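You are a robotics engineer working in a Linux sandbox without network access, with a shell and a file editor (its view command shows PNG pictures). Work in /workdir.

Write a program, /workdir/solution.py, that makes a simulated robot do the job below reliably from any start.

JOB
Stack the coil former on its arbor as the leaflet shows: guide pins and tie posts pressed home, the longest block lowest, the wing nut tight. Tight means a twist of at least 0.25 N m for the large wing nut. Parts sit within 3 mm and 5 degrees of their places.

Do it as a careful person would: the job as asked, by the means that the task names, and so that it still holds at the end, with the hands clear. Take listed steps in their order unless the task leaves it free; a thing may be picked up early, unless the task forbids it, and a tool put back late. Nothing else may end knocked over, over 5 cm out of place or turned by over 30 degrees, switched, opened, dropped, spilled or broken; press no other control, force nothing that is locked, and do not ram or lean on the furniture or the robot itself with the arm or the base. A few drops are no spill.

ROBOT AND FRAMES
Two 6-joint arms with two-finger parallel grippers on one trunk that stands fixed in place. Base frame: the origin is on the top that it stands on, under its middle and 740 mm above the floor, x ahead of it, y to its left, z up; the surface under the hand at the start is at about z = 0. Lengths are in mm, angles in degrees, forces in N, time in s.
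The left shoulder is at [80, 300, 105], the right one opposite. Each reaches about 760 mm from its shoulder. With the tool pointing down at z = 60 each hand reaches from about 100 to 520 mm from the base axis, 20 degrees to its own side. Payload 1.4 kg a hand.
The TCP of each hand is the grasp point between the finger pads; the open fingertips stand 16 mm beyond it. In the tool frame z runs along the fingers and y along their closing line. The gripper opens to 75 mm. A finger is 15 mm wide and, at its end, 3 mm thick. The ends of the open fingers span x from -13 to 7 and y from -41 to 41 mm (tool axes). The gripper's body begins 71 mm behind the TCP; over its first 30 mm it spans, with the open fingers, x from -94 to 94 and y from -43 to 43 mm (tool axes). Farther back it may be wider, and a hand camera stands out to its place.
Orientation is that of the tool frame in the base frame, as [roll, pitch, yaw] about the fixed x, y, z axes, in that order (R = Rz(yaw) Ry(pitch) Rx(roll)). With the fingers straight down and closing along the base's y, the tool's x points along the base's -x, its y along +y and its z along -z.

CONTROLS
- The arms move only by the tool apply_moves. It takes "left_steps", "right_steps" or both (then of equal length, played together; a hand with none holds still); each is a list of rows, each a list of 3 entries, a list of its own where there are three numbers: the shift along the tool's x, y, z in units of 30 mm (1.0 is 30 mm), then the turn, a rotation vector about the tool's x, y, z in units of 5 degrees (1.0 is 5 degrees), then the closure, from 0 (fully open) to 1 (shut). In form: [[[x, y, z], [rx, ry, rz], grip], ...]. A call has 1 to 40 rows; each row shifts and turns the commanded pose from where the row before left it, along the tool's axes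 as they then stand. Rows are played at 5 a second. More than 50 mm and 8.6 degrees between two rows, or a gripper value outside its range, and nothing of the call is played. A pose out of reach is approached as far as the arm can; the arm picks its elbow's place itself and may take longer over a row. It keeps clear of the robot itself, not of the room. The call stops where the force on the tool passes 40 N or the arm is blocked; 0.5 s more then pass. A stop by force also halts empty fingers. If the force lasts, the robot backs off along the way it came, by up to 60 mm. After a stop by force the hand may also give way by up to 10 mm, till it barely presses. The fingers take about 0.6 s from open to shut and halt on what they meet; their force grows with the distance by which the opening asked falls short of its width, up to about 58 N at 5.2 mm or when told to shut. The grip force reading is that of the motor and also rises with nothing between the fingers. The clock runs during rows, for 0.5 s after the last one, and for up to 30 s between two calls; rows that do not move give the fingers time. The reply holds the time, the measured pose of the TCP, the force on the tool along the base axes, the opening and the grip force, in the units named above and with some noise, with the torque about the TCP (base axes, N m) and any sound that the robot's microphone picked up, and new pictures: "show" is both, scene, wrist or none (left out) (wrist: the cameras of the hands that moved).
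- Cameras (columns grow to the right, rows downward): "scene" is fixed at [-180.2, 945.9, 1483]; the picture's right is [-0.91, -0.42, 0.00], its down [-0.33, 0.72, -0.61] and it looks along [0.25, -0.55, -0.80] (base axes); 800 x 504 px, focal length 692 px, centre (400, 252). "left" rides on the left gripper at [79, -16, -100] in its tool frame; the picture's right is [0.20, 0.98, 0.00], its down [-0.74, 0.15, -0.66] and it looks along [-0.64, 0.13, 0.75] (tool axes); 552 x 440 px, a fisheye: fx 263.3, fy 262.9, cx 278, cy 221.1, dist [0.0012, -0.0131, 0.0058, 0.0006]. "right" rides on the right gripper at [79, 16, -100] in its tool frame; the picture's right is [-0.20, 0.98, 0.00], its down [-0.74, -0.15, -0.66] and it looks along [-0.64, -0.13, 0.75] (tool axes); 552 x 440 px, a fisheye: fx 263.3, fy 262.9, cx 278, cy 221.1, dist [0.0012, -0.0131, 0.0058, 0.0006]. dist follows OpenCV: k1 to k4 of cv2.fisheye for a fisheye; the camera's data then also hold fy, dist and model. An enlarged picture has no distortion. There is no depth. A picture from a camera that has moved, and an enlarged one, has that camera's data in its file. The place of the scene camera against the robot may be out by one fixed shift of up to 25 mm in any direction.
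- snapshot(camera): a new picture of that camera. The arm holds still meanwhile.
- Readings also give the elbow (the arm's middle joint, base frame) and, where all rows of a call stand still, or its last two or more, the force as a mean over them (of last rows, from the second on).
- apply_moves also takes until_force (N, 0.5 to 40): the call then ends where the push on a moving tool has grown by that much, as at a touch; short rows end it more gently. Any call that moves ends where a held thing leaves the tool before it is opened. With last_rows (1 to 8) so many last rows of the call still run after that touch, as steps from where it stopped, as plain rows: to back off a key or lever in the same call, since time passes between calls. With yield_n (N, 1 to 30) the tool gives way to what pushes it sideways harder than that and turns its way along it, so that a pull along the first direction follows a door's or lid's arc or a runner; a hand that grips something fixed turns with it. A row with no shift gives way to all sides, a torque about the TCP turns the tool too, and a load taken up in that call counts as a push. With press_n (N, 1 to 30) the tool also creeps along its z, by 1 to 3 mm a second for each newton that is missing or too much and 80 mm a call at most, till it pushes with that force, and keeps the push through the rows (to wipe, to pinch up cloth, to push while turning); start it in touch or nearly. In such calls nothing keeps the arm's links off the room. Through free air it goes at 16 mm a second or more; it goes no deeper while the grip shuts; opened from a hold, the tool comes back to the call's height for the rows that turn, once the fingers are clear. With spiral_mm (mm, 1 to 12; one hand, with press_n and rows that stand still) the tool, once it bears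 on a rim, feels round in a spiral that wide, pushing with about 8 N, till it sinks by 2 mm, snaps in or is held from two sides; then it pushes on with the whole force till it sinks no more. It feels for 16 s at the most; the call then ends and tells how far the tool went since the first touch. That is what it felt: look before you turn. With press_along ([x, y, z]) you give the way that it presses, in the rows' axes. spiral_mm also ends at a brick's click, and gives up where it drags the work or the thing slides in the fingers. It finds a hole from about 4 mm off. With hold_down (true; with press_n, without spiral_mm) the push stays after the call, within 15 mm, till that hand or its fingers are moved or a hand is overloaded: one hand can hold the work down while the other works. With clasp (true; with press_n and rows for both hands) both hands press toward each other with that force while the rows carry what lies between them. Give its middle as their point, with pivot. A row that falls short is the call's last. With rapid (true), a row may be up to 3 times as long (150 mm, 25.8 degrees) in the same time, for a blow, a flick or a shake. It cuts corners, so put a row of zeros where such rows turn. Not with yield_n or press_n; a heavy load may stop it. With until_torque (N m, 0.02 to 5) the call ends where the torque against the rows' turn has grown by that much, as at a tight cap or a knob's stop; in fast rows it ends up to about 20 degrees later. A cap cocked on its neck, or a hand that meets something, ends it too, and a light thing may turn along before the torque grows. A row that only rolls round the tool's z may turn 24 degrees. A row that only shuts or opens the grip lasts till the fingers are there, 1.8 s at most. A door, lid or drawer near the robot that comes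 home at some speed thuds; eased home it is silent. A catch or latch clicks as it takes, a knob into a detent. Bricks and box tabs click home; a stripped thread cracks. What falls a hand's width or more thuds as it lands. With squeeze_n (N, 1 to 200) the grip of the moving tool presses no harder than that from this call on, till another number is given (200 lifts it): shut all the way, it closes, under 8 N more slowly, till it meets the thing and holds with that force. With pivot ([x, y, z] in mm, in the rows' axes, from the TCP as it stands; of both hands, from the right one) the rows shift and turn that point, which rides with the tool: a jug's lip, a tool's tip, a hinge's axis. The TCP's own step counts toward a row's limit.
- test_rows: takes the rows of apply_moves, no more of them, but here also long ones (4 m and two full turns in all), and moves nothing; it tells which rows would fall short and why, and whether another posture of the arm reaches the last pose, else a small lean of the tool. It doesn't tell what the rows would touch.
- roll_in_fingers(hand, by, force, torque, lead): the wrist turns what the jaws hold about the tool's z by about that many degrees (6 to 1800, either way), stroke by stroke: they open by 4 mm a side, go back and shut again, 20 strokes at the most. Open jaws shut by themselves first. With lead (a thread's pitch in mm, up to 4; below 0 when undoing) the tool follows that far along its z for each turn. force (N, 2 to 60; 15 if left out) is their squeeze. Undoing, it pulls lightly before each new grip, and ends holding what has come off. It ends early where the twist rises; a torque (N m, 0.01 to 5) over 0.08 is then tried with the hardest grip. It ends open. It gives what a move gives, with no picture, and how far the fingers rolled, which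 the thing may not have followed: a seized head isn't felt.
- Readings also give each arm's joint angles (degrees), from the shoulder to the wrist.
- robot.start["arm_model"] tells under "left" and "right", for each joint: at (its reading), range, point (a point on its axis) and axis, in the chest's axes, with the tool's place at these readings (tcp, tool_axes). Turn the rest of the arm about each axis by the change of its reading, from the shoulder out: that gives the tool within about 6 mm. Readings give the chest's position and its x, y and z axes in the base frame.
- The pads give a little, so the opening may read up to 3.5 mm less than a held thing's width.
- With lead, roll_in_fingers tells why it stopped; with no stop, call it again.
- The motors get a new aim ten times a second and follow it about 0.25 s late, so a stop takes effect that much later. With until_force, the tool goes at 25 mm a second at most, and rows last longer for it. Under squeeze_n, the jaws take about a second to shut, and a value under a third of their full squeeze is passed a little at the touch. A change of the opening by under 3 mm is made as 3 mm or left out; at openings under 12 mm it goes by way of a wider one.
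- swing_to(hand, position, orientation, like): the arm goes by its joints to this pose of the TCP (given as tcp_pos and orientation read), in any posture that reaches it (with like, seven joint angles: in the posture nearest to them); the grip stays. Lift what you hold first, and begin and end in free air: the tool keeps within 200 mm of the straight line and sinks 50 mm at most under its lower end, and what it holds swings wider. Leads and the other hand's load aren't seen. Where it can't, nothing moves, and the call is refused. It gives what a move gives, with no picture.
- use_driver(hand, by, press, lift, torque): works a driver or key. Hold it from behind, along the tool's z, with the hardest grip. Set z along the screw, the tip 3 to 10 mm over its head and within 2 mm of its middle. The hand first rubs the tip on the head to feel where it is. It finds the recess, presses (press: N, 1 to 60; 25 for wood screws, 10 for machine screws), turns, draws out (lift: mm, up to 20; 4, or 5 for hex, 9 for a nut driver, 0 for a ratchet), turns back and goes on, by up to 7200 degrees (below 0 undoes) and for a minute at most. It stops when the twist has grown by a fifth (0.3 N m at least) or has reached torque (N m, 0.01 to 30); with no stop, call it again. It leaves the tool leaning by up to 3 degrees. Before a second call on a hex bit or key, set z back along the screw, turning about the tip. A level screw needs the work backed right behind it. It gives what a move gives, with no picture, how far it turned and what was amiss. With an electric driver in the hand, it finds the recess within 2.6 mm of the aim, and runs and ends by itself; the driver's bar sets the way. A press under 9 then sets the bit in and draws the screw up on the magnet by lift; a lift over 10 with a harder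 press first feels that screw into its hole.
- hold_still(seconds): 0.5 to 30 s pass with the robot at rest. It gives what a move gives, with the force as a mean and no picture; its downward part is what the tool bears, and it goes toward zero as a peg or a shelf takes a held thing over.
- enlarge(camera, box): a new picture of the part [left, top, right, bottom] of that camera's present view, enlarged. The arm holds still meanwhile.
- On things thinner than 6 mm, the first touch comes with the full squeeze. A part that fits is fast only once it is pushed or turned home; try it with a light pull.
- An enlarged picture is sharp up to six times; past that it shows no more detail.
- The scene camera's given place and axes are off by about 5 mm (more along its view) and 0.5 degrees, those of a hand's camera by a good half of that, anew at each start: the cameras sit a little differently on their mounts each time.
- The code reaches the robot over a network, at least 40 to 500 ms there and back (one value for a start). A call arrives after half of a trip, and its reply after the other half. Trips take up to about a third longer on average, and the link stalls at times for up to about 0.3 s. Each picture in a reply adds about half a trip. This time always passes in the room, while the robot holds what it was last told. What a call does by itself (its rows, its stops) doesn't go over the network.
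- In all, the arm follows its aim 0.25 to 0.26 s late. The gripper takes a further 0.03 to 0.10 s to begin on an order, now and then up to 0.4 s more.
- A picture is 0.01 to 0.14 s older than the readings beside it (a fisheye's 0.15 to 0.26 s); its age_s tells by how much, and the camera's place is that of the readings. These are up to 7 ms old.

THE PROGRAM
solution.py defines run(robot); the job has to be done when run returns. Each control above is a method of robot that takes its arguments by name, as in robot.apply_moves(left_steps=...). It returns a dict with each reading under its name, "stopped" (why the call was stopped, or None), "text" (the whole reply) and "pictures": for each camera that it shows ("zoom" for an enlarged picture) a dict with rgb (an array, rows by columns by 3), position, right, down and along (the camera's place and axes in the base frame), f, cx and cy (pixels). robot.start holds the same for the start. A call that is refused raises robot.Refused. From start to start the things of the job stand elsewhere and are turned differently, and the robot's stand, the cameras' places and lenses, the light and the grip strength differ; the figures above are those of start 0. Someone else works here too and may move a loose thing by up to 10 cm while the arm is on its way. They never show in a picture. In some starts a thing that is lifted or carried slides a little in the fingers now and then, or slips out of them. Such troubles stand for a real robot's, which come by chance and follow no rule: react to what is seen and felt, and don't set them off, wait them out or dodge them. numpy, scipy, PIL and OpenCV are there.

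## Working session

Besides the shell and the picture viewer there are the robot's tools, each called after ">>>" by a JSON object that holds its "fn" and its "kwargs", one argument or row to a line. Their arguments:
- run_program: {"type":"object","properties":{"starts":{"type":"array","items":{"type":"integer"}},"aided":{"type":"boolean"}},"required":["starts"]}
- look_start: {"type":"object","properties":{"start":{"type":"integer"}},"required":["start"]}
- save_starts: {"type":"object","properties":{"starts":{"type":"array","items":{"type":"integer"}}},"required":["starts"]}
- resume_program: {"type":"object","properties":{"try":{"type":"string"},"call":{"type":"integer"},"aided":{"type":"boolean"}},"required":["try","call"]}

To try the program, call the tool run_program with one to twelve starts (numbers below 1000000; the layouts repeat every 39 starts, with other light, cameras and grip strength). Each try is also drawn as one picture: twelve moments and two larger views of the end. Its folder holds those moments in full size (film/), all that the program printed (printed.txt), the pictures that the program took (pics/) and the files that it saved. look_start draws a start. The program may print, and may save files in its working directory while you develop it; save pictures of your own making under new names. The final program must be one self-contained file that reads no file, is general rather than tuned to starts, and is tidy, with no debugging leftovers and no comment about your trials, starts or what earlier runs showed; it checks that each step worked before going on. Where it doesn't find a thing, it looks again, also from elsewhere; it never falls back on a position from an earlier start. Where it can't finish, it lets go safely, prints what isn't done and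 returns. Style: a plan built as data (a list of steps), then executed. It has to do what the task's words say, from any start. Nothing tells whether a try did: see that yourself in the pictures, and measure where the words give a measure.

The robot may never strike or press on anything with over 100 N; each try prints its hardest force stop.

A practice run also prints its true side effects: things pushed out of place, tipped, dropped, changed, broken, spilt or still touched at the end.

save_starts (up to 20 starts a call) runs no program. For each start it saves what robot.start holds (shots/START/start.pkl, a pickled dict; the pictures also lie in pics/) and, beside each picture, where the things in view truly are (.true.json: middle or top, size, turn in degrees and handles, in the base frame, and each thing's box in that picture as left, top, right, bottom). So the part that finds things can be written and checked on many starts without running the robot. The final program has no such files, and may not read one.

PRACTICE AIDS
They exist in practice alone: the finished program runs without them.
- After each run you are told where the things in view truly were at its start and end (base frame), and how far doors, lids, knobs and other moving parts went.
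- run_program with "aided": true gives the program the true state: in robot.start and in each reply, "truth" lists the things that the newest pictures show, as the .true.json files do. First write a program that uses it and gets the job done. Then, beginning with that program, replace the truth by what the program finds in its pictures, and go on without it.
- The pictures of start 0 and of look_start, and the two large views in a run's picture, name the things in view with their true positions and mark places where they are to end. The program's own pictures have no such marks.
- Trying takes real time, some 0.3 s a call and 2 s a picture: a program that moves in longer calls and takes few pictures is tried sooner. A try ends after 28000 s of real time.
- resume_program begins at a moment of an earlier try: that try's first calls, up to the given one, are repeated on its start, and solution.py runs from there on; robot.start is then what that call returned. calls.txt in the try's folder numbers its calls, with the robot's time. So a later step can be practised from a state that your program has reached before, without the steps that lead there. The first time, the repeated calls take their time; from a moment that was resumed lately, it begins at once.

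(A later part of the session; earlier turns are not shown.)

```bash
cd /workdir; ls; wc -l src/*
```

```text
__pycache__
dev
pics
runs
shots
solution.py
src
src_021
src_023
src_024
start0
tmp
    98 src/10_geometry.py
   117 src/20_shapes.py
   126 src/30_kinematics.py
   188 src/40_hand.py
   232 src/50_vision.py
   118 src/55_things.py
   141 src/60_space.py
   106 src/65_search.py
   254 src/70_world.py
   134 src/75_grasps.py
   239 src/80_handling.py
   259 src/85_steps.py
    58 src/90_plan.py
  2070 total
```

```bash
cd /workdir; cat src/10_geometry.py src/20_shapes.py src/30_kinematics.py
```

```text
"""Stack the coil former on its arbor as the leaflet shows.

The hand cameras find every part by colour and fit its known shape to the edges in the picture.  Sightings of
the arbor correct the arms' readings as the work goes on.  Grips and paths are searched in a model of the table,
and each step of PLAN is checked by sight before the next begins.

Lengths are in mm, angles in degrees, forces in N.  A pose is a 4 x 4 matrix; most helpers take stacks of them.
"""
import contextlib
import functools
import itertools
import math
import re
from dataclasses import dataclass, field, replace

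import cv2
import numpy as np
from scipy.sparse.csgraph import dijkstra
from scipy.spatial import ConvexHull
from scipy.spatial.distance import cdist
from scipy.spatial.transform import Rotation

# ---------------------------------------------------------------------------------------------------- geometry

RAD = math.pi / 180
X, Y, Z = 0, 1, 2
inverse = np.linalg.inv


class Setback(Exception):
    """An attempt did not work; the message tells why."""


def norm(vectors):
    return np.linalg.norm(vectors, axis=-1)


def unit(vectors):
    return vectors / (norm(vectors)[..., None] + 1e-12)


def grid(*values):
    """All combinations of the values, as one flat array for each of them."""
    return [axis.ravel() for axis in np.meshgrid(*values, indexing="ij")]


def shift(x=0.0, y=0.0, z=0.0):
    offset = np.stack(np.broadcast_arrays(x, y, z), -1)
    pose = np.zeros(offset.shape[:-1] + (4, 4)) + np.eye(4)
    pose[..., :3, 3] = offset
    return pose


def turn(axis, degrees):
    angle = np.asarray(degrees, float) * RAD
    pose = np.zeros(angle.shape + (4, 4)) + np.eye(4)
    i, j = (axis + 1) % 3, (axis + 2) % 3
    pose[..., i, i] = pose[..., j, j] = np.cos(angle)
    pose[..., j, i], pose[..., i, j] = np.sin(angle), -np.sin(angle)
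    return pose


def twist(motion):
    """The pose for a shift and a rotation vector, six numbers in all."""
    motion = np.asarray(motion, float)
    pose = shift(*np.moveaxis(motion[..., :3], -1, 0))
    rotation = Rotation.from_rotvec(motion[..., 3:].reshape(-1, 3), degrees=True)
    pose[..., :3, :3] = rotation.as_matrix().reshape(pose.shape[:-2] + (3, 3))
    return pose


def untwist(pose):
    vector = Rotation.from_matrix(pose[..., :3, :3].reshape(-1, 3, 3)).as_rotvec(degrees=True)
    return np.concatenate([where(pose), vector.reshape(pose.shape[:-2] + (3,))], -1)


def where(pose):
    return pose[..., :3, 3]


def carry(pose, points):
    return np.asarray(points, float) @ pose[:3, :3].T + pose[:3, 3]


def yaw_of(pose, axis=X):
    return np.degrees(np.arctan2(pose[..., 1, axis], pose[..., 0, axis]))


def between(start, end, fractions):
    """Poses on the straight way from one pose to another."""
    return start @ twist(np.outer(fractions, untwist(inverse(start) @ end)))


def tool_pose(heading, lean, roll=0.0):
    """Fingers down, camera looking along the heading; a lean swings the fingers ahead and lowers the camera."""
    return turn(Z, heading) @ turn(Y, 180 - np.asarray(lean, float)) @ turn(X, roll)


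# ------------------------------------------------------------------------------------------------------ shapes

def box(xs, ys, zs):
    return np.column_stack(grid(xs, ys, zs)).astype(float)


def slab(length, width, radius, low, high):
    """The corners of a plate with rounded ends."""
    angles = np.linspace(0, 90, 9) * RAD
    quarter = np.column_stack([length / 2 - radius * (1 - np.cos(angles)), width / 2 - radius * (1 - np.sin(angles))])
    return np.array([[sx * x, sy * y, z] for x, y in quarter for sx in (1, -1) for sy in (1, -1) for z in (low, high)])


def lathe(*profile):
    """The corners of a turned piece, from (radius, height) pairs."""
    angles = np.arange(0, 360, 15) * RAD
    return np.array([[r * math.cos(a), r * math.sin(a), z] for r, z in profile for a in angles])


class Shape:
    """A body of convex pieces, with samples of its edges (to see it) and of its surface (to avoid it).

    An edge sample holds a point, the edge's direction and the normals of the two faces that meet there.
    Holes are given as (x, z, diameter) of their rims, which lie in the top or the bottom of the first piece.
    """

    def __init__(self, pieces, holes=(), step=3.0, spacing=5.0):
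        self.hulls = [ConvexHull(corners) for corners in pieces]
        planes = [np.unique(hull.equations.round(4), axis=0) for hull in self.hulls]
        self.planes = np.vstack(planes)
        self.firsts = np.cumsum([0] + [len(p) for p in planes[:-1]])
        self.corners = np.vstack([hull.points[hull.vertices] for hull in self.hulls])
        self.middle = (self.corners.min(0) + self.corners.max(0)) / 2
        self.radius = norm(self.corners - self.middle).max()
        self.holes, self.step, self.spacing = holes, step, spacing

    def edges(self):
        samples = []
        for hull in self.hulls:
            normals = hull.equations[:, :3]
            for i, k in np.ndindex(hull.neighbors.shape):
                j = hull.neighbors[i, k]
                if i < j and normals[i] @ normals[j] < 0.9999:
                    a, b = hull.points[np.delete(hull.simplices[i], k)]
                    count = math.ceil(norm(b - a) / self.step)
                    samples += [[a + (b - a) * (n + 0.5) / count, unit(b - a), normals[i], normals[j]]
                                for n in range(count)]
        points, _, first, second = np.swapaxes(samples, 0, 1)
        seam = (self.distance(points + first) < 0.42) | (self.distance(points + second) < 0.42)
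        samples = list(np.array(samples)[~seam])
        for x, z, diameter in self.holes:
            face = [0, 0, 1 if z >= self.hulls[0].max_bound[Z] else -1]
            for rim in turn(Z, np.arange(0, 360, 22.5)):
                samples.append([rim[:3, X] * diameter / 2 + [x, 0, z], rim[:3, Y], face, face])
        return np.array(samples, float)

    def cloud(self):
        points = [self.corners, self.edges[:, 0]]
        random = np.random.default_rng(0)
        for hull in self.hulls:
            for a, b, c in hull.points[hull.simplices]:
                count = int(4 * norm(np.cross(b - a, c - a)) / self.spacing ** 2)
                points.append(random.dirichlet((1, 1, 1), count) @ [a, b, c])
        points = np.vstack(points)
        return points[np.unique(np.floor(points / self.spacing), axis=0, return_index=True)[1]]

    def distance(self, points):
        """How far each point lies outside the body, at least."""
        heights = self.planes[:, :3] @ points.T + self.planes[:, 3:]
        return np.maximum.reduceat(heights, self.firsts).min(0)

    def hides(self, eye, points, grow=0.0):
        """Which points lie behind the body, grown by so much, as seen from the eye."""
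        at_eye = (self.planes[:, :3] @ eye + self.planes[:, 3] - grow)[:, None]
        at_point = self.planes[:, :3] @ points.T + self.planes[:, 3:] - grow
        crossing = at_eye / (at_eye - at_point + 1e-9)
        enter = np.where(at_eye > 0, np.where(at_point > 0, 2, crossing), 0)
        leave = np.where((at_eye <= 0) & (at_point > 0), crossing, 1)
        return (np.maximum.reduceat(enter, self.firsts) < np.minimum.reduceat(leave, self.firsts)).any(0)

    def outline(self, eye):
        """The edge samples that face the eye: silhouettes, creases and rims of holes."""
        points, _, first, second = self.edges.swapaxes(0, 1)
        sight = unit(eye - points)
        facing = np.stack([(first * sight).sum(1), (second * sight).sum(1)])
        bend = (first * second).sum(1)
        silhouette = (facing[0] > 0) != (facing[1] > 0)
        crease = (facing.min(0) > 0) & (bend < 0.85)
        rim = (facing[0] > 0.3) & (bend > 0.99999)
        edges = self.edges[silhouette | crease | rim]
        return edges[~self.hides(eye, edges[:, 0], -0.3)]


OPEN = 75.0
FINGER = [[(7, 16, 2.7), (-4, 16, 2.7), (-16.2, 2.2, 4), (-26.4, -13, 6), (8.6, -13, 6.7)],
          [(-26.4, -13, 6), (8.6, -13, 6.7), (-49, -45, 15), (9.2, -45, 19.3)],
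          [(-49, -45, 15), (9.2, -45, 19.3), (9.5, -58, 25), (9.5, -71, 25), (-93, -71, 18), (-93, -56, 18)]]


def fingers(opening, count):
    """The outermost pieces of both fingers; FINGER gives each as (x, z, thickness) along its rim."""
    return [np.array([[x, side * (opening / 2 + out), z] for x, z, thick in rim for out in (0, thick)])
            for rim in FINGER[:count] for side in (1, -1)]


@functools.lru_cache(maxsize=None)
def gripper(opening, side=0):
    """The gripper in the tool frame; for the left (1) or right (-1) hand with its camera."""
    pieces = fingers(opening, 3) + [box((-95, 11), (-44, 44), (-94, -71)), box((-73, -11), (-31, 31), (-170, -94))]
    if side:
        pieces += [box((72, 104), (-16 * side - 15, -16 * side + 15), (-119, -86)),
                   np.vstack([box((-11, -10), (-12, 12), (-134, -112)), box((80, 81), (-24, 24), (-124, -106))])]
    return Shape(pieces, step=8, spacing=10)


# -------------------------------------------------------------------------------------------------- kinematics

SHOULDER, UPPER_ARM, FOREARM, ELBOW_STEP, WRIST, HAND, TCP_STEP = 20.0, 264.0, 245.0, 60.0, 74.0, 165.7, 44.0
LOWEST = np.array([-148, -88, 22, -88, 12, -118.0])
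HIGHEST = np.array([173, 118, 170, 88, 168, 118.0])
STIFFNESS = np.array([80, 80, 80, 10, 10, 10.0])                # N m per radian
FRICTION = np.array([0.5, 0.31, 0.83, 0.79, 0.8, 0.65])         # by so much a moving joint trails its aim
BACKLASH = np.array([0.17, 0.04, 0.03, 0.04, 0.10, 0.07])       # by so much more than its reading tells


def arm_base(side):
    return np.array([60.0, 300.0 * side, 105.0])


def links(joints, side):
    """The frames after each of the six joints, and the tool's."""
    q = np.moveaxis(np.asarray(joints, float), -1, 0)
    steps = [shift(*arm_base(side)) @ turn(Z, -side * q[0]),
             shift(SHOULDER) @ turn(Y, q[1]),
             shift(z=UPPER_ARM) @ turn(Y, q[2]),
             shift(-ELBOW_STEP, 0, FOREARM) @ turn(Y, q[3]),
             shift(z=WRIST) @ turn(X, side * (90 - q[4])),
             shift(z=HAND) @ turn(Z, -side * q[5]),
             shift(TCP_STEP)]
    return np.stack(list(itertools.accumulate(steps, np.matmul)), -3)


def forward(joints, side):
    return links(joints, side)[..., -1, :, :]


def joint_axes(frames, side):
    axes = [(Z, -side), (Y, 1), (Y, 1), (Y, 1), (X, -side), (Z, -side)]
    return np.stack([sign * frames[..., n, :3, axis] for n, (axis, sign) in enumerate(axes)], -2)


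def trailing(joints, side):
    """How far each aim lies past its joint after a move up, and after a move down; the shoulder's load adds to it."""
    shoulder, elbow, wrist = where(links(joints, side)[[1, 2, 4]])
    reach = norm((elbow + wrist - 2 * shoulder)[:2]) / 1000
    return np.outer([1, -1], FRICTION + [0, 2 * reach, 0, 0, 0, 0]) + [0, 0.04 - 0.6 * reach, -0.12, 0, 0, 0]


def deflection(joints, side, force, point):
    """How far the aims must lie past the joints for this force at a point."""
    frames = links(joints, side)
    moments = np.cross(point - where(frames[:6]), force) / 1000
    return (moments * joint_axes(frames, side)).sum(1) / STIFFNESS / RAD


def backward(pose, side):
    """The joint angles for tool poses; not a number where they lie too far."""
    along = pose[..., :3, Z]
    x, y, z = np.moveaxis(where(pose) - HAND * along - TCP_STEP * pose[..., :3, X] - arm_base(side), -1, 0)
    swing = np.arctan2(y, x)
    ahead = along[..., X] * np.cos(swing) + along[..., Y] * np.sin(swing)
    aside = np.arcsin(np.clip(along[..., Y] * np.cos(swing) - along[..., X] * np.sin(swing), -1, 1))
    pitch = np.arctan2(ahead, along[..., Z]) % (2 * math.pi)
    out, up = np.hypot(x, y) - SHOULDER - WRIST * np.sin(pitch), z - WRIST * np.cos(pitch)
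    lower = math.hypot(FOREARM, ELBOW_STEP)
    cosine = (out ** 2 + up ** 2 - UPPER_ARM ** 2 - lower ** 2) / (2 * UPPER_ARM * lower)
    bend = np.arccos(np.where(abs(cosine) <= 1, cosine, np.nan))
    shoulder = np.arctan2(out, up) - np.arctan2(lower * np.sin(bend), UPPER_ARM + lower * cosine)
    elbow = bend + math.atan2(ELBOW_STEP, FOREARM)
    wrist = (pitch - shoulder - elbow + math.pi) % (2 * math.pi) - math.pi
    rest = inverse(turn(Z, swing / RAD) @ turn(Y, pitch / RAD) @ turn(X, -aside / RAD)) @ pose
    return np.stack([-side * swing, shoulder, elbow, wrist, math.pi / 2 + side * aside,
                     -side * yaw_of(rest) * RAD], -1) / RAD


def leeway(joints):
    """How many degrees the joint that is nearest to its limit has left."""
    return np.nan_to_num(np.minimum(joints - LOWEST, HIGHEST - joints).min(-1), nan=-99)


def arm_balls(joints, side):
    """Centres of balls of ARM_RADIUS that cover the arm from the shoulder to the wrist; eight for the upper arm."""
    frames = links(joints, side)
    shoulder, elbow, wrist, hand = (where(frames[..., n, :, :]) for n in (1, 2, 3, 4))
    bones = [shoulder, shoulder, elbow, where(frames[..., 2, :, :] @ shift(-ELBOW_STEP, 0, 50)), wrist, hand]
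    return np.stack([a + (b - a) * (n + 1) / count for a, b, count in zip(bones, bones[1:], (1, 7, 2, 5, 2))
                     for n in range(count)], -2)


ARM_RADIUS = 48.0


class ArmModel:
    """Where the tool and its camera truly are at given readings.

    The errors are the joints' zero points, the shift of the arm's base, the camera's place on its mount and the
    joints' sag under the hand's weight.
    """

    SPREAD = np.array([2.5] * 6 + [9.0] * 3 + [2.0, 2.0, 3.5] + [0.3] * 3 + [0.12] * 4)

    def __init__(self, side, mount):
        self.side, self.mount = side, mount
        self.errors = np.zeros(len(self.SPREAD))

    def true_joints(self, joints, errors):
        frames = links(joints, self.side)
        levers = where(frames[..., 5:6, :, :] @ shift(z=-100)) - where(frames[..., :6, :, :])
        loads = (np.cross(levers, [0, 0, -0.01]) * joint_axes(frames, self.side)).sum(-1)
        sag = np.insert(errors[..., 15:] * [0.3, 0.3, 2, 2], [0, 4], 0, axis=-1)
        return joints + errors[..., :6] + sag * loads

    def tool(self, joints, errors=None):
        errors = self.errors if errors is None else errors
        pose = forward(self.true_joints(joints, errors), self.side)
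        pose[..., :3, 3] += errors[..., 6:9]
        return pose

    def lens(self, errors=None):
        """The camera in the tool frame."""
        return self.mount @ twist((self.errors if errors is None else errors)[..., 9:15])

    def camera(self, joints, errors=None):
        return self.tool(joints, errors) @ self.lens(errors)

    def joints(self, pose):
        wanted = backward(shift(*-self.errors[6:9]) @ pose, self.side)
        guess = wanted - self.errors[:6]
        return guess + wanted - self.true_joints(guess, self.errors)
```

```bash
cd /workdir; cat src/40_hand.py src/60_space.py
```

```text
# ------------------------------------------------------------------------------------------------------- hands

TRAVEL, CARRY, SLOW, GENTLE = 36.0, 26.0, 10.0, 6.5     # mm a row
WEIGHT = 0.6                                            # of a part, roughly


def camera_pose(picture):
    pose = shift(*picture["position"])
    axes = np.column_stack([picture["right"], picture["down"], picture["along"]])
    pose[:3, :3] = Rotation.from_matrix(axes).as_matrix()
    return pose


def strides(poses):
    """The size of each step between poses, in mm; a degree counts as five."""
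    steps = untwist(inverse(poses[:-1]) @ poses[1:])
    return np.maximum(norm(steps[:, :3]), 5 * norm(steps[:, 3:]))


class Hand:
    """One arm, steered joint by joint so that friction and softness can be allowed for."""

    def __init__(self, robot, name):
        self.robot, self.name, self.side = robot, name, 1 if name == "left" else -1
        self.aim = None
        self.anchored = False                           # whether the aim is known to be the robot's commanded pose
        self.barred = []                                # postures on the way to which the arm was stopped
        self.snapped = False                            # whether its load has been heard to snap home
        self.take(robot.start)
        self.first_picture = robot.start["pictures"][name]
        self.model = ArmModel(self.side, inverse(self.reading) @ camera_pose(self.first_picture))
        self.extra_trail = np.zeros((2, 6))             # what this arm has been seen to trail by beyond the rule
        self.closure = 0.0
        self.grip_is_due = False                        # whether the closure has yet to be sent
        grey = self.first_picture["rgb"][350:430, 210:310].mean((0, 1))                 # the gripper's own body
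        self.balance = np.float32(grey.mean() / grey)
        self.held = None                                # the thing in the fingers
        self.hold = None                                # its pose in the tool frame

    def take(self, reply):
        self.reading = shift(*reply[self.name + "_tcp_pos"])
        self.reading[:3, :3] = Rotation.from_euler("xyz", reply[self.name + "_orientation"], degrees=True).as_matrix()
        self.opening = reply[self.name + "_grip_width"]
        self.force = np.array(reply.get(self.name + "_mean force", reply[self.name + "_ft_force"]))
        self.torque = np.array(reply[self.name + "_torque"])
        for sound in re.findall("snap|pop", reply.get("heard") or ""):
            self.snapped = sound == "snap"
        joints = backward(self.reading, self.side)
        if np.isnan(joints).any():
            joints = np.delete(reply[self.name + "_joint angles"], 2)
        if self.aim is None:
            self.aim = joints
        self.joints = joints - BACKLASH * np.clip((self.aim - joints) / (0.5 * FRICTION), -1, 1)

    @property
    def pose(self):
        return self.model.tool(self.joints)

    @property
    def load(self):
        """The pose of the thing in the fingers."""
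        return self.pose @ self.hold

    @property
    def has_dropped(self):
        return self.held is not None and self.opening < self.held.kind.width - 4.5

    @property
    def shape(self):
        return gripper(round(self.opening), self.side)

    def anchor(self):
        """Tell the arm to stay where it is; rows count from the commanded pose, and after this that is known."""
        pose = self.reading
        self.aim = backward(pose, self.side)
        angles = Rotation.from_matrix(pose[:3, :3]).as_euler("xyz", degrees=True)
        self.anchored = False
        with contextlib.suppress(self.robot.Refused):
            self.take(self.robot.swing_to(hand=self.name, position=where(pose).tolist(), orientation=angles.tolist()))
            self.anchored = True

    def call(self, control, **arguments):
        try:
            return getattr(self.robot, control)(**arguments)
        except self.robot.Refused as refusal:
            raise Setback(f"{control} was refused: {refusal}") from refusal

    def play(self, aims, rest=2, **options):
        """Send these joint aims as rows, after the grip if that is due, and then some rows of rest."""
        aims = np.vstack([self.aim, *aims])
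        parts = np.ceil(strides(forward(aims, self.side)) / (123 if options.get("rapid") else 41)).clip(1).astype(int)
        aims = [a + (b - a) * (n + 1) / count for a, b, count in zip(aims, aims[1:], parts) for n in range(count)]
        aims = [self.aim] * self.grip_is_due + aims + aims[-1:] * rest
        for first in range(0, len(aims), 40):
            poses = forward([self.aim] + aims[first:first + 40], self.side)
            steps = untwist(inverse(poses[:-1]) @ poses[1:])
            rows = [[(step[:3] / 30).tolist(), (step[3:] / 5).tolist(), self.closure] for step in steps]
            reply = self.call("apply_moves", **{self.name + "_steps": rows}, show="none", **options)
            self.aim, self.grip_is_due = aims[first + len(rows) - 1], False
            self.take(reply)
            if "out of reach" in reply["text"]:
                self.barred.append(aims[-1])
            if reply["stopped"] or "out of reach" in reply["text"]:
                self.anchor()
                raise Setback(f"the {self.name} arm was stopped: {reply['stopped'] or 'out of reach'}")

    def follow(self, path, pace=TRAVEL, free=True, strain=0.0, **options):
        """Go through these joint angles, easing in and out.

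        Each joint is aimed past its place by what it trails, and by the strain where the tool is to push meanwhile.
        """
        path = np.vstack([self.joints, *path])
        path = np.vstack([np.linspace(a, b, 6)[:-1] for a, b in zip(path, path[1:])] + [path[-1]])
        length = np.concatenate([[0], np.cumsum(strides(forward(path, self.side)))]) + 1e-6 * np.arange(len(path))
        count = math.ceil(length[-1] / pace) + 2
        speed = np.minimum(np.minimum(np.arange(count) + 1, count - np.arange(count)), 3)
        marks = np.cumsum(speed) / speed.sum() * length[-1]
        places = np.column_stack([np.interp(marks, length, column) for column in path.T])
        aims, aim, reached, way = [], self.aim, self.joints, np.zeros(6)
        for place in places:
            moves = abs(place - reached) > np.where(way * (place - reached) > 0, 0, 0.1)
            way = np.where(moves, np.sign(place - reached), way)
            aim = np.where(moves, place + np.where(way > 0, *self.trail(place)), aim)
            reached = np.where(moves, place, reached)
            aims.append(aim + strain)
        self.play(aims, **options)
        if free:
            self.learn_trail(way * (abs(places[-1] - places[max(-4, -count)]) > 0.5))

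    def trail(self, joints):
        lift = (0, 0, WEIGHT if self.held else 0)
        return (trailing(joints, self.side) + self.extra_trail
                + deflection(joints, self.side, lift, where(forward(joints, self.side))))

    def learn_trail(self, way):
        misses = self.aim - self.joints - self.trail(self.joints)
        if abs(misses).min(0).max() > 3:
            self.barred.append(self.aim)
            self.anchor()
            raise Setback(f"the {self.name} arm did not get where it was sent")
        self.extra_trail += 0.15 * (way == [[1], [-1]]) * misses.clip(-0.4, 0.4)

    def relax(self):
        """Take the aims back toward the joints, till the arm would not spring anywhere if it came free."""
        for _ in range(4):
            upper, lower = self.trail(self.joints)
            strain = self.aim - self.joints
            if np.maximum(strain - upper, lower - strain).max() < 0.7:
                return
            self.ease_to(self.joints + strain.clip(0.6 * lower, 0.6 * upper))

    def ease_to(self, aim):
        self.play(np.linspace(self.aim, aim, 2 + int(abs(aim - self.aim).max() / 2.5))[1:], rest=1)

    def line(self, *poses, pace=SLOW, **options):
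        """Go straight from one pose of the tool to the next."""
        poses = np.array([self.pose, *poses])
        path = self.model.joints(np.vstack([between(a, b, np.linspace(0, 1, 2 + int(length / 15))[1:])
                                            for a, b, length in zip(poses, poses[1:], strides(poses))]))
        if leeway(path).min() < 0:
            raise Setback(f"the {self.name} arm cannot reach so far")
        self.follow(path, pace, **options)

    def push(self, pose, force, point):
        """Aim at a pose of the tool, and so far past it that it pushes there with this force at a point."""
        if strides(np.array([self.pose, pose]))[0] > 50:
            raise Setback(f"the {self.name} hand is not where it should push")
        aim = self.model.joints(pose) + deflection(self.joints, self.side, force, point)
        self.ease_to(aim.clip(LOWEST + 1, HIGHEST - 1))

    def prepare_grip(self, opening):
        """Have the fingers go to this opening as the next move begins."""
        closure = float(np.clip(1 - opening / OPEN, 0, 1))
        if closure != self.closure:
            if opening:
                self.relax()
            self.closure, self.opening, self.grip_is_due = closure, max(self.opening, opening), True

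    def grip(self, opening):
        self.prepare_grip(opening)
        self.play([self.aim], rest=1)

    def picture(self, zoom=None):
        if zoom is None:
            return self.call("snapshot", camera=self.name)["pictures"][self.name]
        return self.call("enlarge", camera=self.name, box=zoom)["pictures"]["zoom"]


# ---------------------------------------------------------------------------------------------- room to move in

MARGIN = 16.0                           # kept from everything while travelling
REST = np.array([0, -35, 105, 75, 90, 0.0])             # joint angles of an arm that waits
MAST = where(shift(-15, 0, np.arange(30, 800, 40)))
FEET = np.vstack([box((30, 90), side * np.arange(205, 400, 38), (0,)) for side in (1, -1)] + [box((60,), (-300, 300), (50,))])


class Space:
    """What one hand has to keep clear of, with the other arm as it stands or at each of the given joint angles."""

    def __init__(self, world, hand, without=(), others=None, floor=None):
        self.hand, self.bench = hand, world.bench
        self.floor = world.floor if floor is None else floor
        other = world.other(hand)
        others = np.atleast_2d(other.joints if others is None else others)
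        carried = np.vstack([other.shape.cloud] + ([carry(other.hold, other.held.kind.shape.cloud)] if other.held else []))
        points = np.vstack([carry(pose, shape.cloud) for shape, pose, _ in world.bodies(without)]
                           + [carry(tool, carried) for tool in other.model.tool(others)])
        self.points = points[points[:, Z] > (floor or 0) + 4]
        self.tall = points[points[:, Z] > 28][::3]
        self.balls = np.vstack([*arm_balls(others, other.side), MAST])
        self.other_as_read = np.vstack([carry(tool, gripper(OPEN, other.side).cloud[::6]) for tool in forward(others, other.side)])

    def clearance(self, joints, opening, load=None):
        """The smallest gap round the arm at these joint angles; a load is (shape, pose in the tool frame)."""
        hand = self.hand
        tool = hand.model.tool(joints)
        shape = gripper(round(opening), hand.side)
        corners = carry(tool, shape.corners)
        arm = arm_balls(joints, hand.side)
        body, arm = np.vstack([self.balls, FEET, arm[:8]]), arm[4:]
        heights = corners[:, Z] - self.floor
        gaps = [np.where(shape.corners[:, Z] > 0, 8 + 3 * heights, heights - 2).min(),     # fingertips may graze
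                arm[:, Z].min() - ARM_RADIUS - self.floor, self.bench[1, X] - corners[:, X].max(),
                min(corners[:, Y].min(), arm[:, Y].min() - ARM_RADIUS) - self.bench[0, Y],
                cdist(arm, self.tall).min(initial=999) - ARM_RADIUS, cdist(arm, self.balls).min() - 2 * ARM_RADIUS - 10]
        for piece, pose in [(shape, tool)] + ([(load[0], tool @ load[1])] if load else []):
            back = inverse(pose)
            near = self.points[norm(self.points - carry(pose, piece.middle)) < piece.radius + 30]
            gaps += [piece.distance(carry(back, near)).min(initial=99), piece.distance(carry(back, body)).min() - 45]
        if load:
            gaps.append(carry(tool @ load[1], load[0].corners)[:, Z].min())
        return min(*gaps, self.allowance(joints, body))

    def allowance(self, joints, body):
        """The gap to where the robot would itself stop the hand, which it reckons as open and by its readings."""
        shape, back = gripper(OPEN, self.hand.side), inverse(forward(joints, self.hand.side))
        return min(shape.distance(carry(back, body)).min() - 55, shape.distance(carry(back, self.other_as_read)).min() - 25,
                   *(3 * abs(joints - posture).max() - 12 for posture in self.hand.barred))

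    def route(self, goal):
        """Joint angles to go through on the way to the goal: the shortest free way over lifted and random postures."""
        hand = self.hand
        random = np.random.default_rng(0)
        ends = np.array([hand.joints, goal])
        tools = hand.model.tool(ends)
        lifts = [ends + [0, shoulder, elbow, 0, 0, 0] for shoulder, elbow in ((-5, 0), (-8, -5), (-20, 5), (-20, -15), (-35, 5))]
        lifts += [hand.model.joints(lifted) for by in (30, 70) for lifted in (shift(z=by) @ tools, tools @ shift(z=-by))]
        for margin, count in ((MARGIN, 60), (0.7 * MARGIN, 150), (0.4 * MARGIN, 300)):
            scattered = (hand.joints + random.uniform(-0.2, 1.2, (count, 6)).clip(0, 1) * (goal - hand.joints)
                         + random.normal([0, -18, -5, 0, 0, 0], [15, 12, 15, 15, 10, 15], (count, 6)))
            nodes = np.vstack([*lifts, REST, scattered])
            way = self.shortest_way(np.vstack([ends, nodes[leeway(nodes) > 3]]), margin, random)
            if way is not None:
                return way
        raise Setback(f"the {hand.name} arm finds no free way")

    def shortest_way(self, nodes, margin, random):
        """From the first of these postures to the second; near those two, the gap may be as small as it is there."""
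        hand = self.hand
        load = hand.held and (hand.held.kind.shape, hand.hold)
        ends = [(where(forward(end, hand.side)), self.clearance(end, hand.opening, load)) for end in nodes[:2]]

        def is_free(joints):
            tip = where(forward(joints, hand.side))
            need = min([margin] + [gap - 1 + margin / 80 * norm(tip - place) for place, gap in ends])
            return self.clearance(joints, hand.opening, load) >= need

        def is_open(a, b):
            count = math.ceil(strides(forward(np.linspace(a, b, 5), hand.side)).sum() / margin)
            return all(is_free(a + (b - a) * part) for part in random.permutation(np.linspace(0, 1, count + 1)))

        lengths, checked = cdist(nodes, nodes) + 10, set()
        while True:
            distance, after = dijkstra(lengths, indices=1, return_predecessors=True)
            if np.isinf(distance[0]):
                return None
            way = [0]
            while way[-1] != 1:
                way.append(after[way[-1]])
            for a, b in zip(way, way[1:]):
                if (a, b) not in checked and not is_open(nodes[a], nodes[b]):
                    blocked = slice(None) if b > 1 and not is_free(nodes[b]) else a
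                    lengths[blocked, b] = lengths[b, blocked] = np.inf
                    break
                checked.add((a, b))
            else:
                return nodes[way[1:]]

    def vantage(self, target, distances, cost, blockers=()):
        """Joint angles from which the camera has the target in plain view.

        cost(joints, sight) rates the candidates; sight is the direction from the camera to the target.
        """
        hand = self.hand
        heading, lean, roll, aside, distance = grid(np.arange(0, 360, 15), np.arange(-30, 91, 10), (-25, 0, 25),
                                                    (-15, 0, 15), distances)
        tools, lens = tool_pose(heading, lean, roll), hand.model.lens()
        sight = (tools @ lens @ turn(Y, aside) @ turn(X, 22))[:, :3, Z]
        eyes = target - distance[:, None] * sight
        tools = shift(*(eyes - where(tools @ lens)).T) @ tools
        joints = hand.model.joints(tools)
        lowest = (tools[:, Z, :3] @ gripper(OPEN, hand.side).corners.T).min(1) + tools[:, Z, 3]
        possible = np.flatnonzero((leeway(joints) > 5) & (lowest > self.floor + MARGIN))
        for shape, pose, grow in blockers:
            back = inverse(pose)
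            if shape.distance(carry(back, [target]))[0] > grow:
                possible = possible[~shape.hides(carry(back, target), carry(back, eyes[possible]), grow)]
        for n in possible[np.argsort((cost(joints, sight) + abs(aside) / 5)[possible])][:1500]:
            if self.clearance(joints[n], OPEN) > MARGIN + 4:
                return joints[n]
        raise Setback(f"the {hand.name} arm finds no place to look from")

    def best_way(self, tools, moves, opening, bonus=0.0, to_beat=-np.inf):
        """Of these tool poses, the one with the most room after each of the moves; as (rating, index or None)."""
        joints = self.hand.model.joints(moves[:, None] @ tools)
        room = leeway(joints).min(0)
        ratings = np.where(room > 3, np.minimum(room, 15) + bonus, -np.inf)
        best = (to_beat, None)
        for n in np.argsort(-ratings):
            if ratings[n] <= best[0]:
                break
            gap = 8.0
            for posture in joints[:, n]:
                gap = min(gap, self.clearance(posture, opening)) if gap >= 2 else gap
            if gap >= 2 and ratings[n] + 3 * (gap - 8) > best[0]:
                best = (ratings[n] + 3 * (gap - 8), n)
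        return best
```

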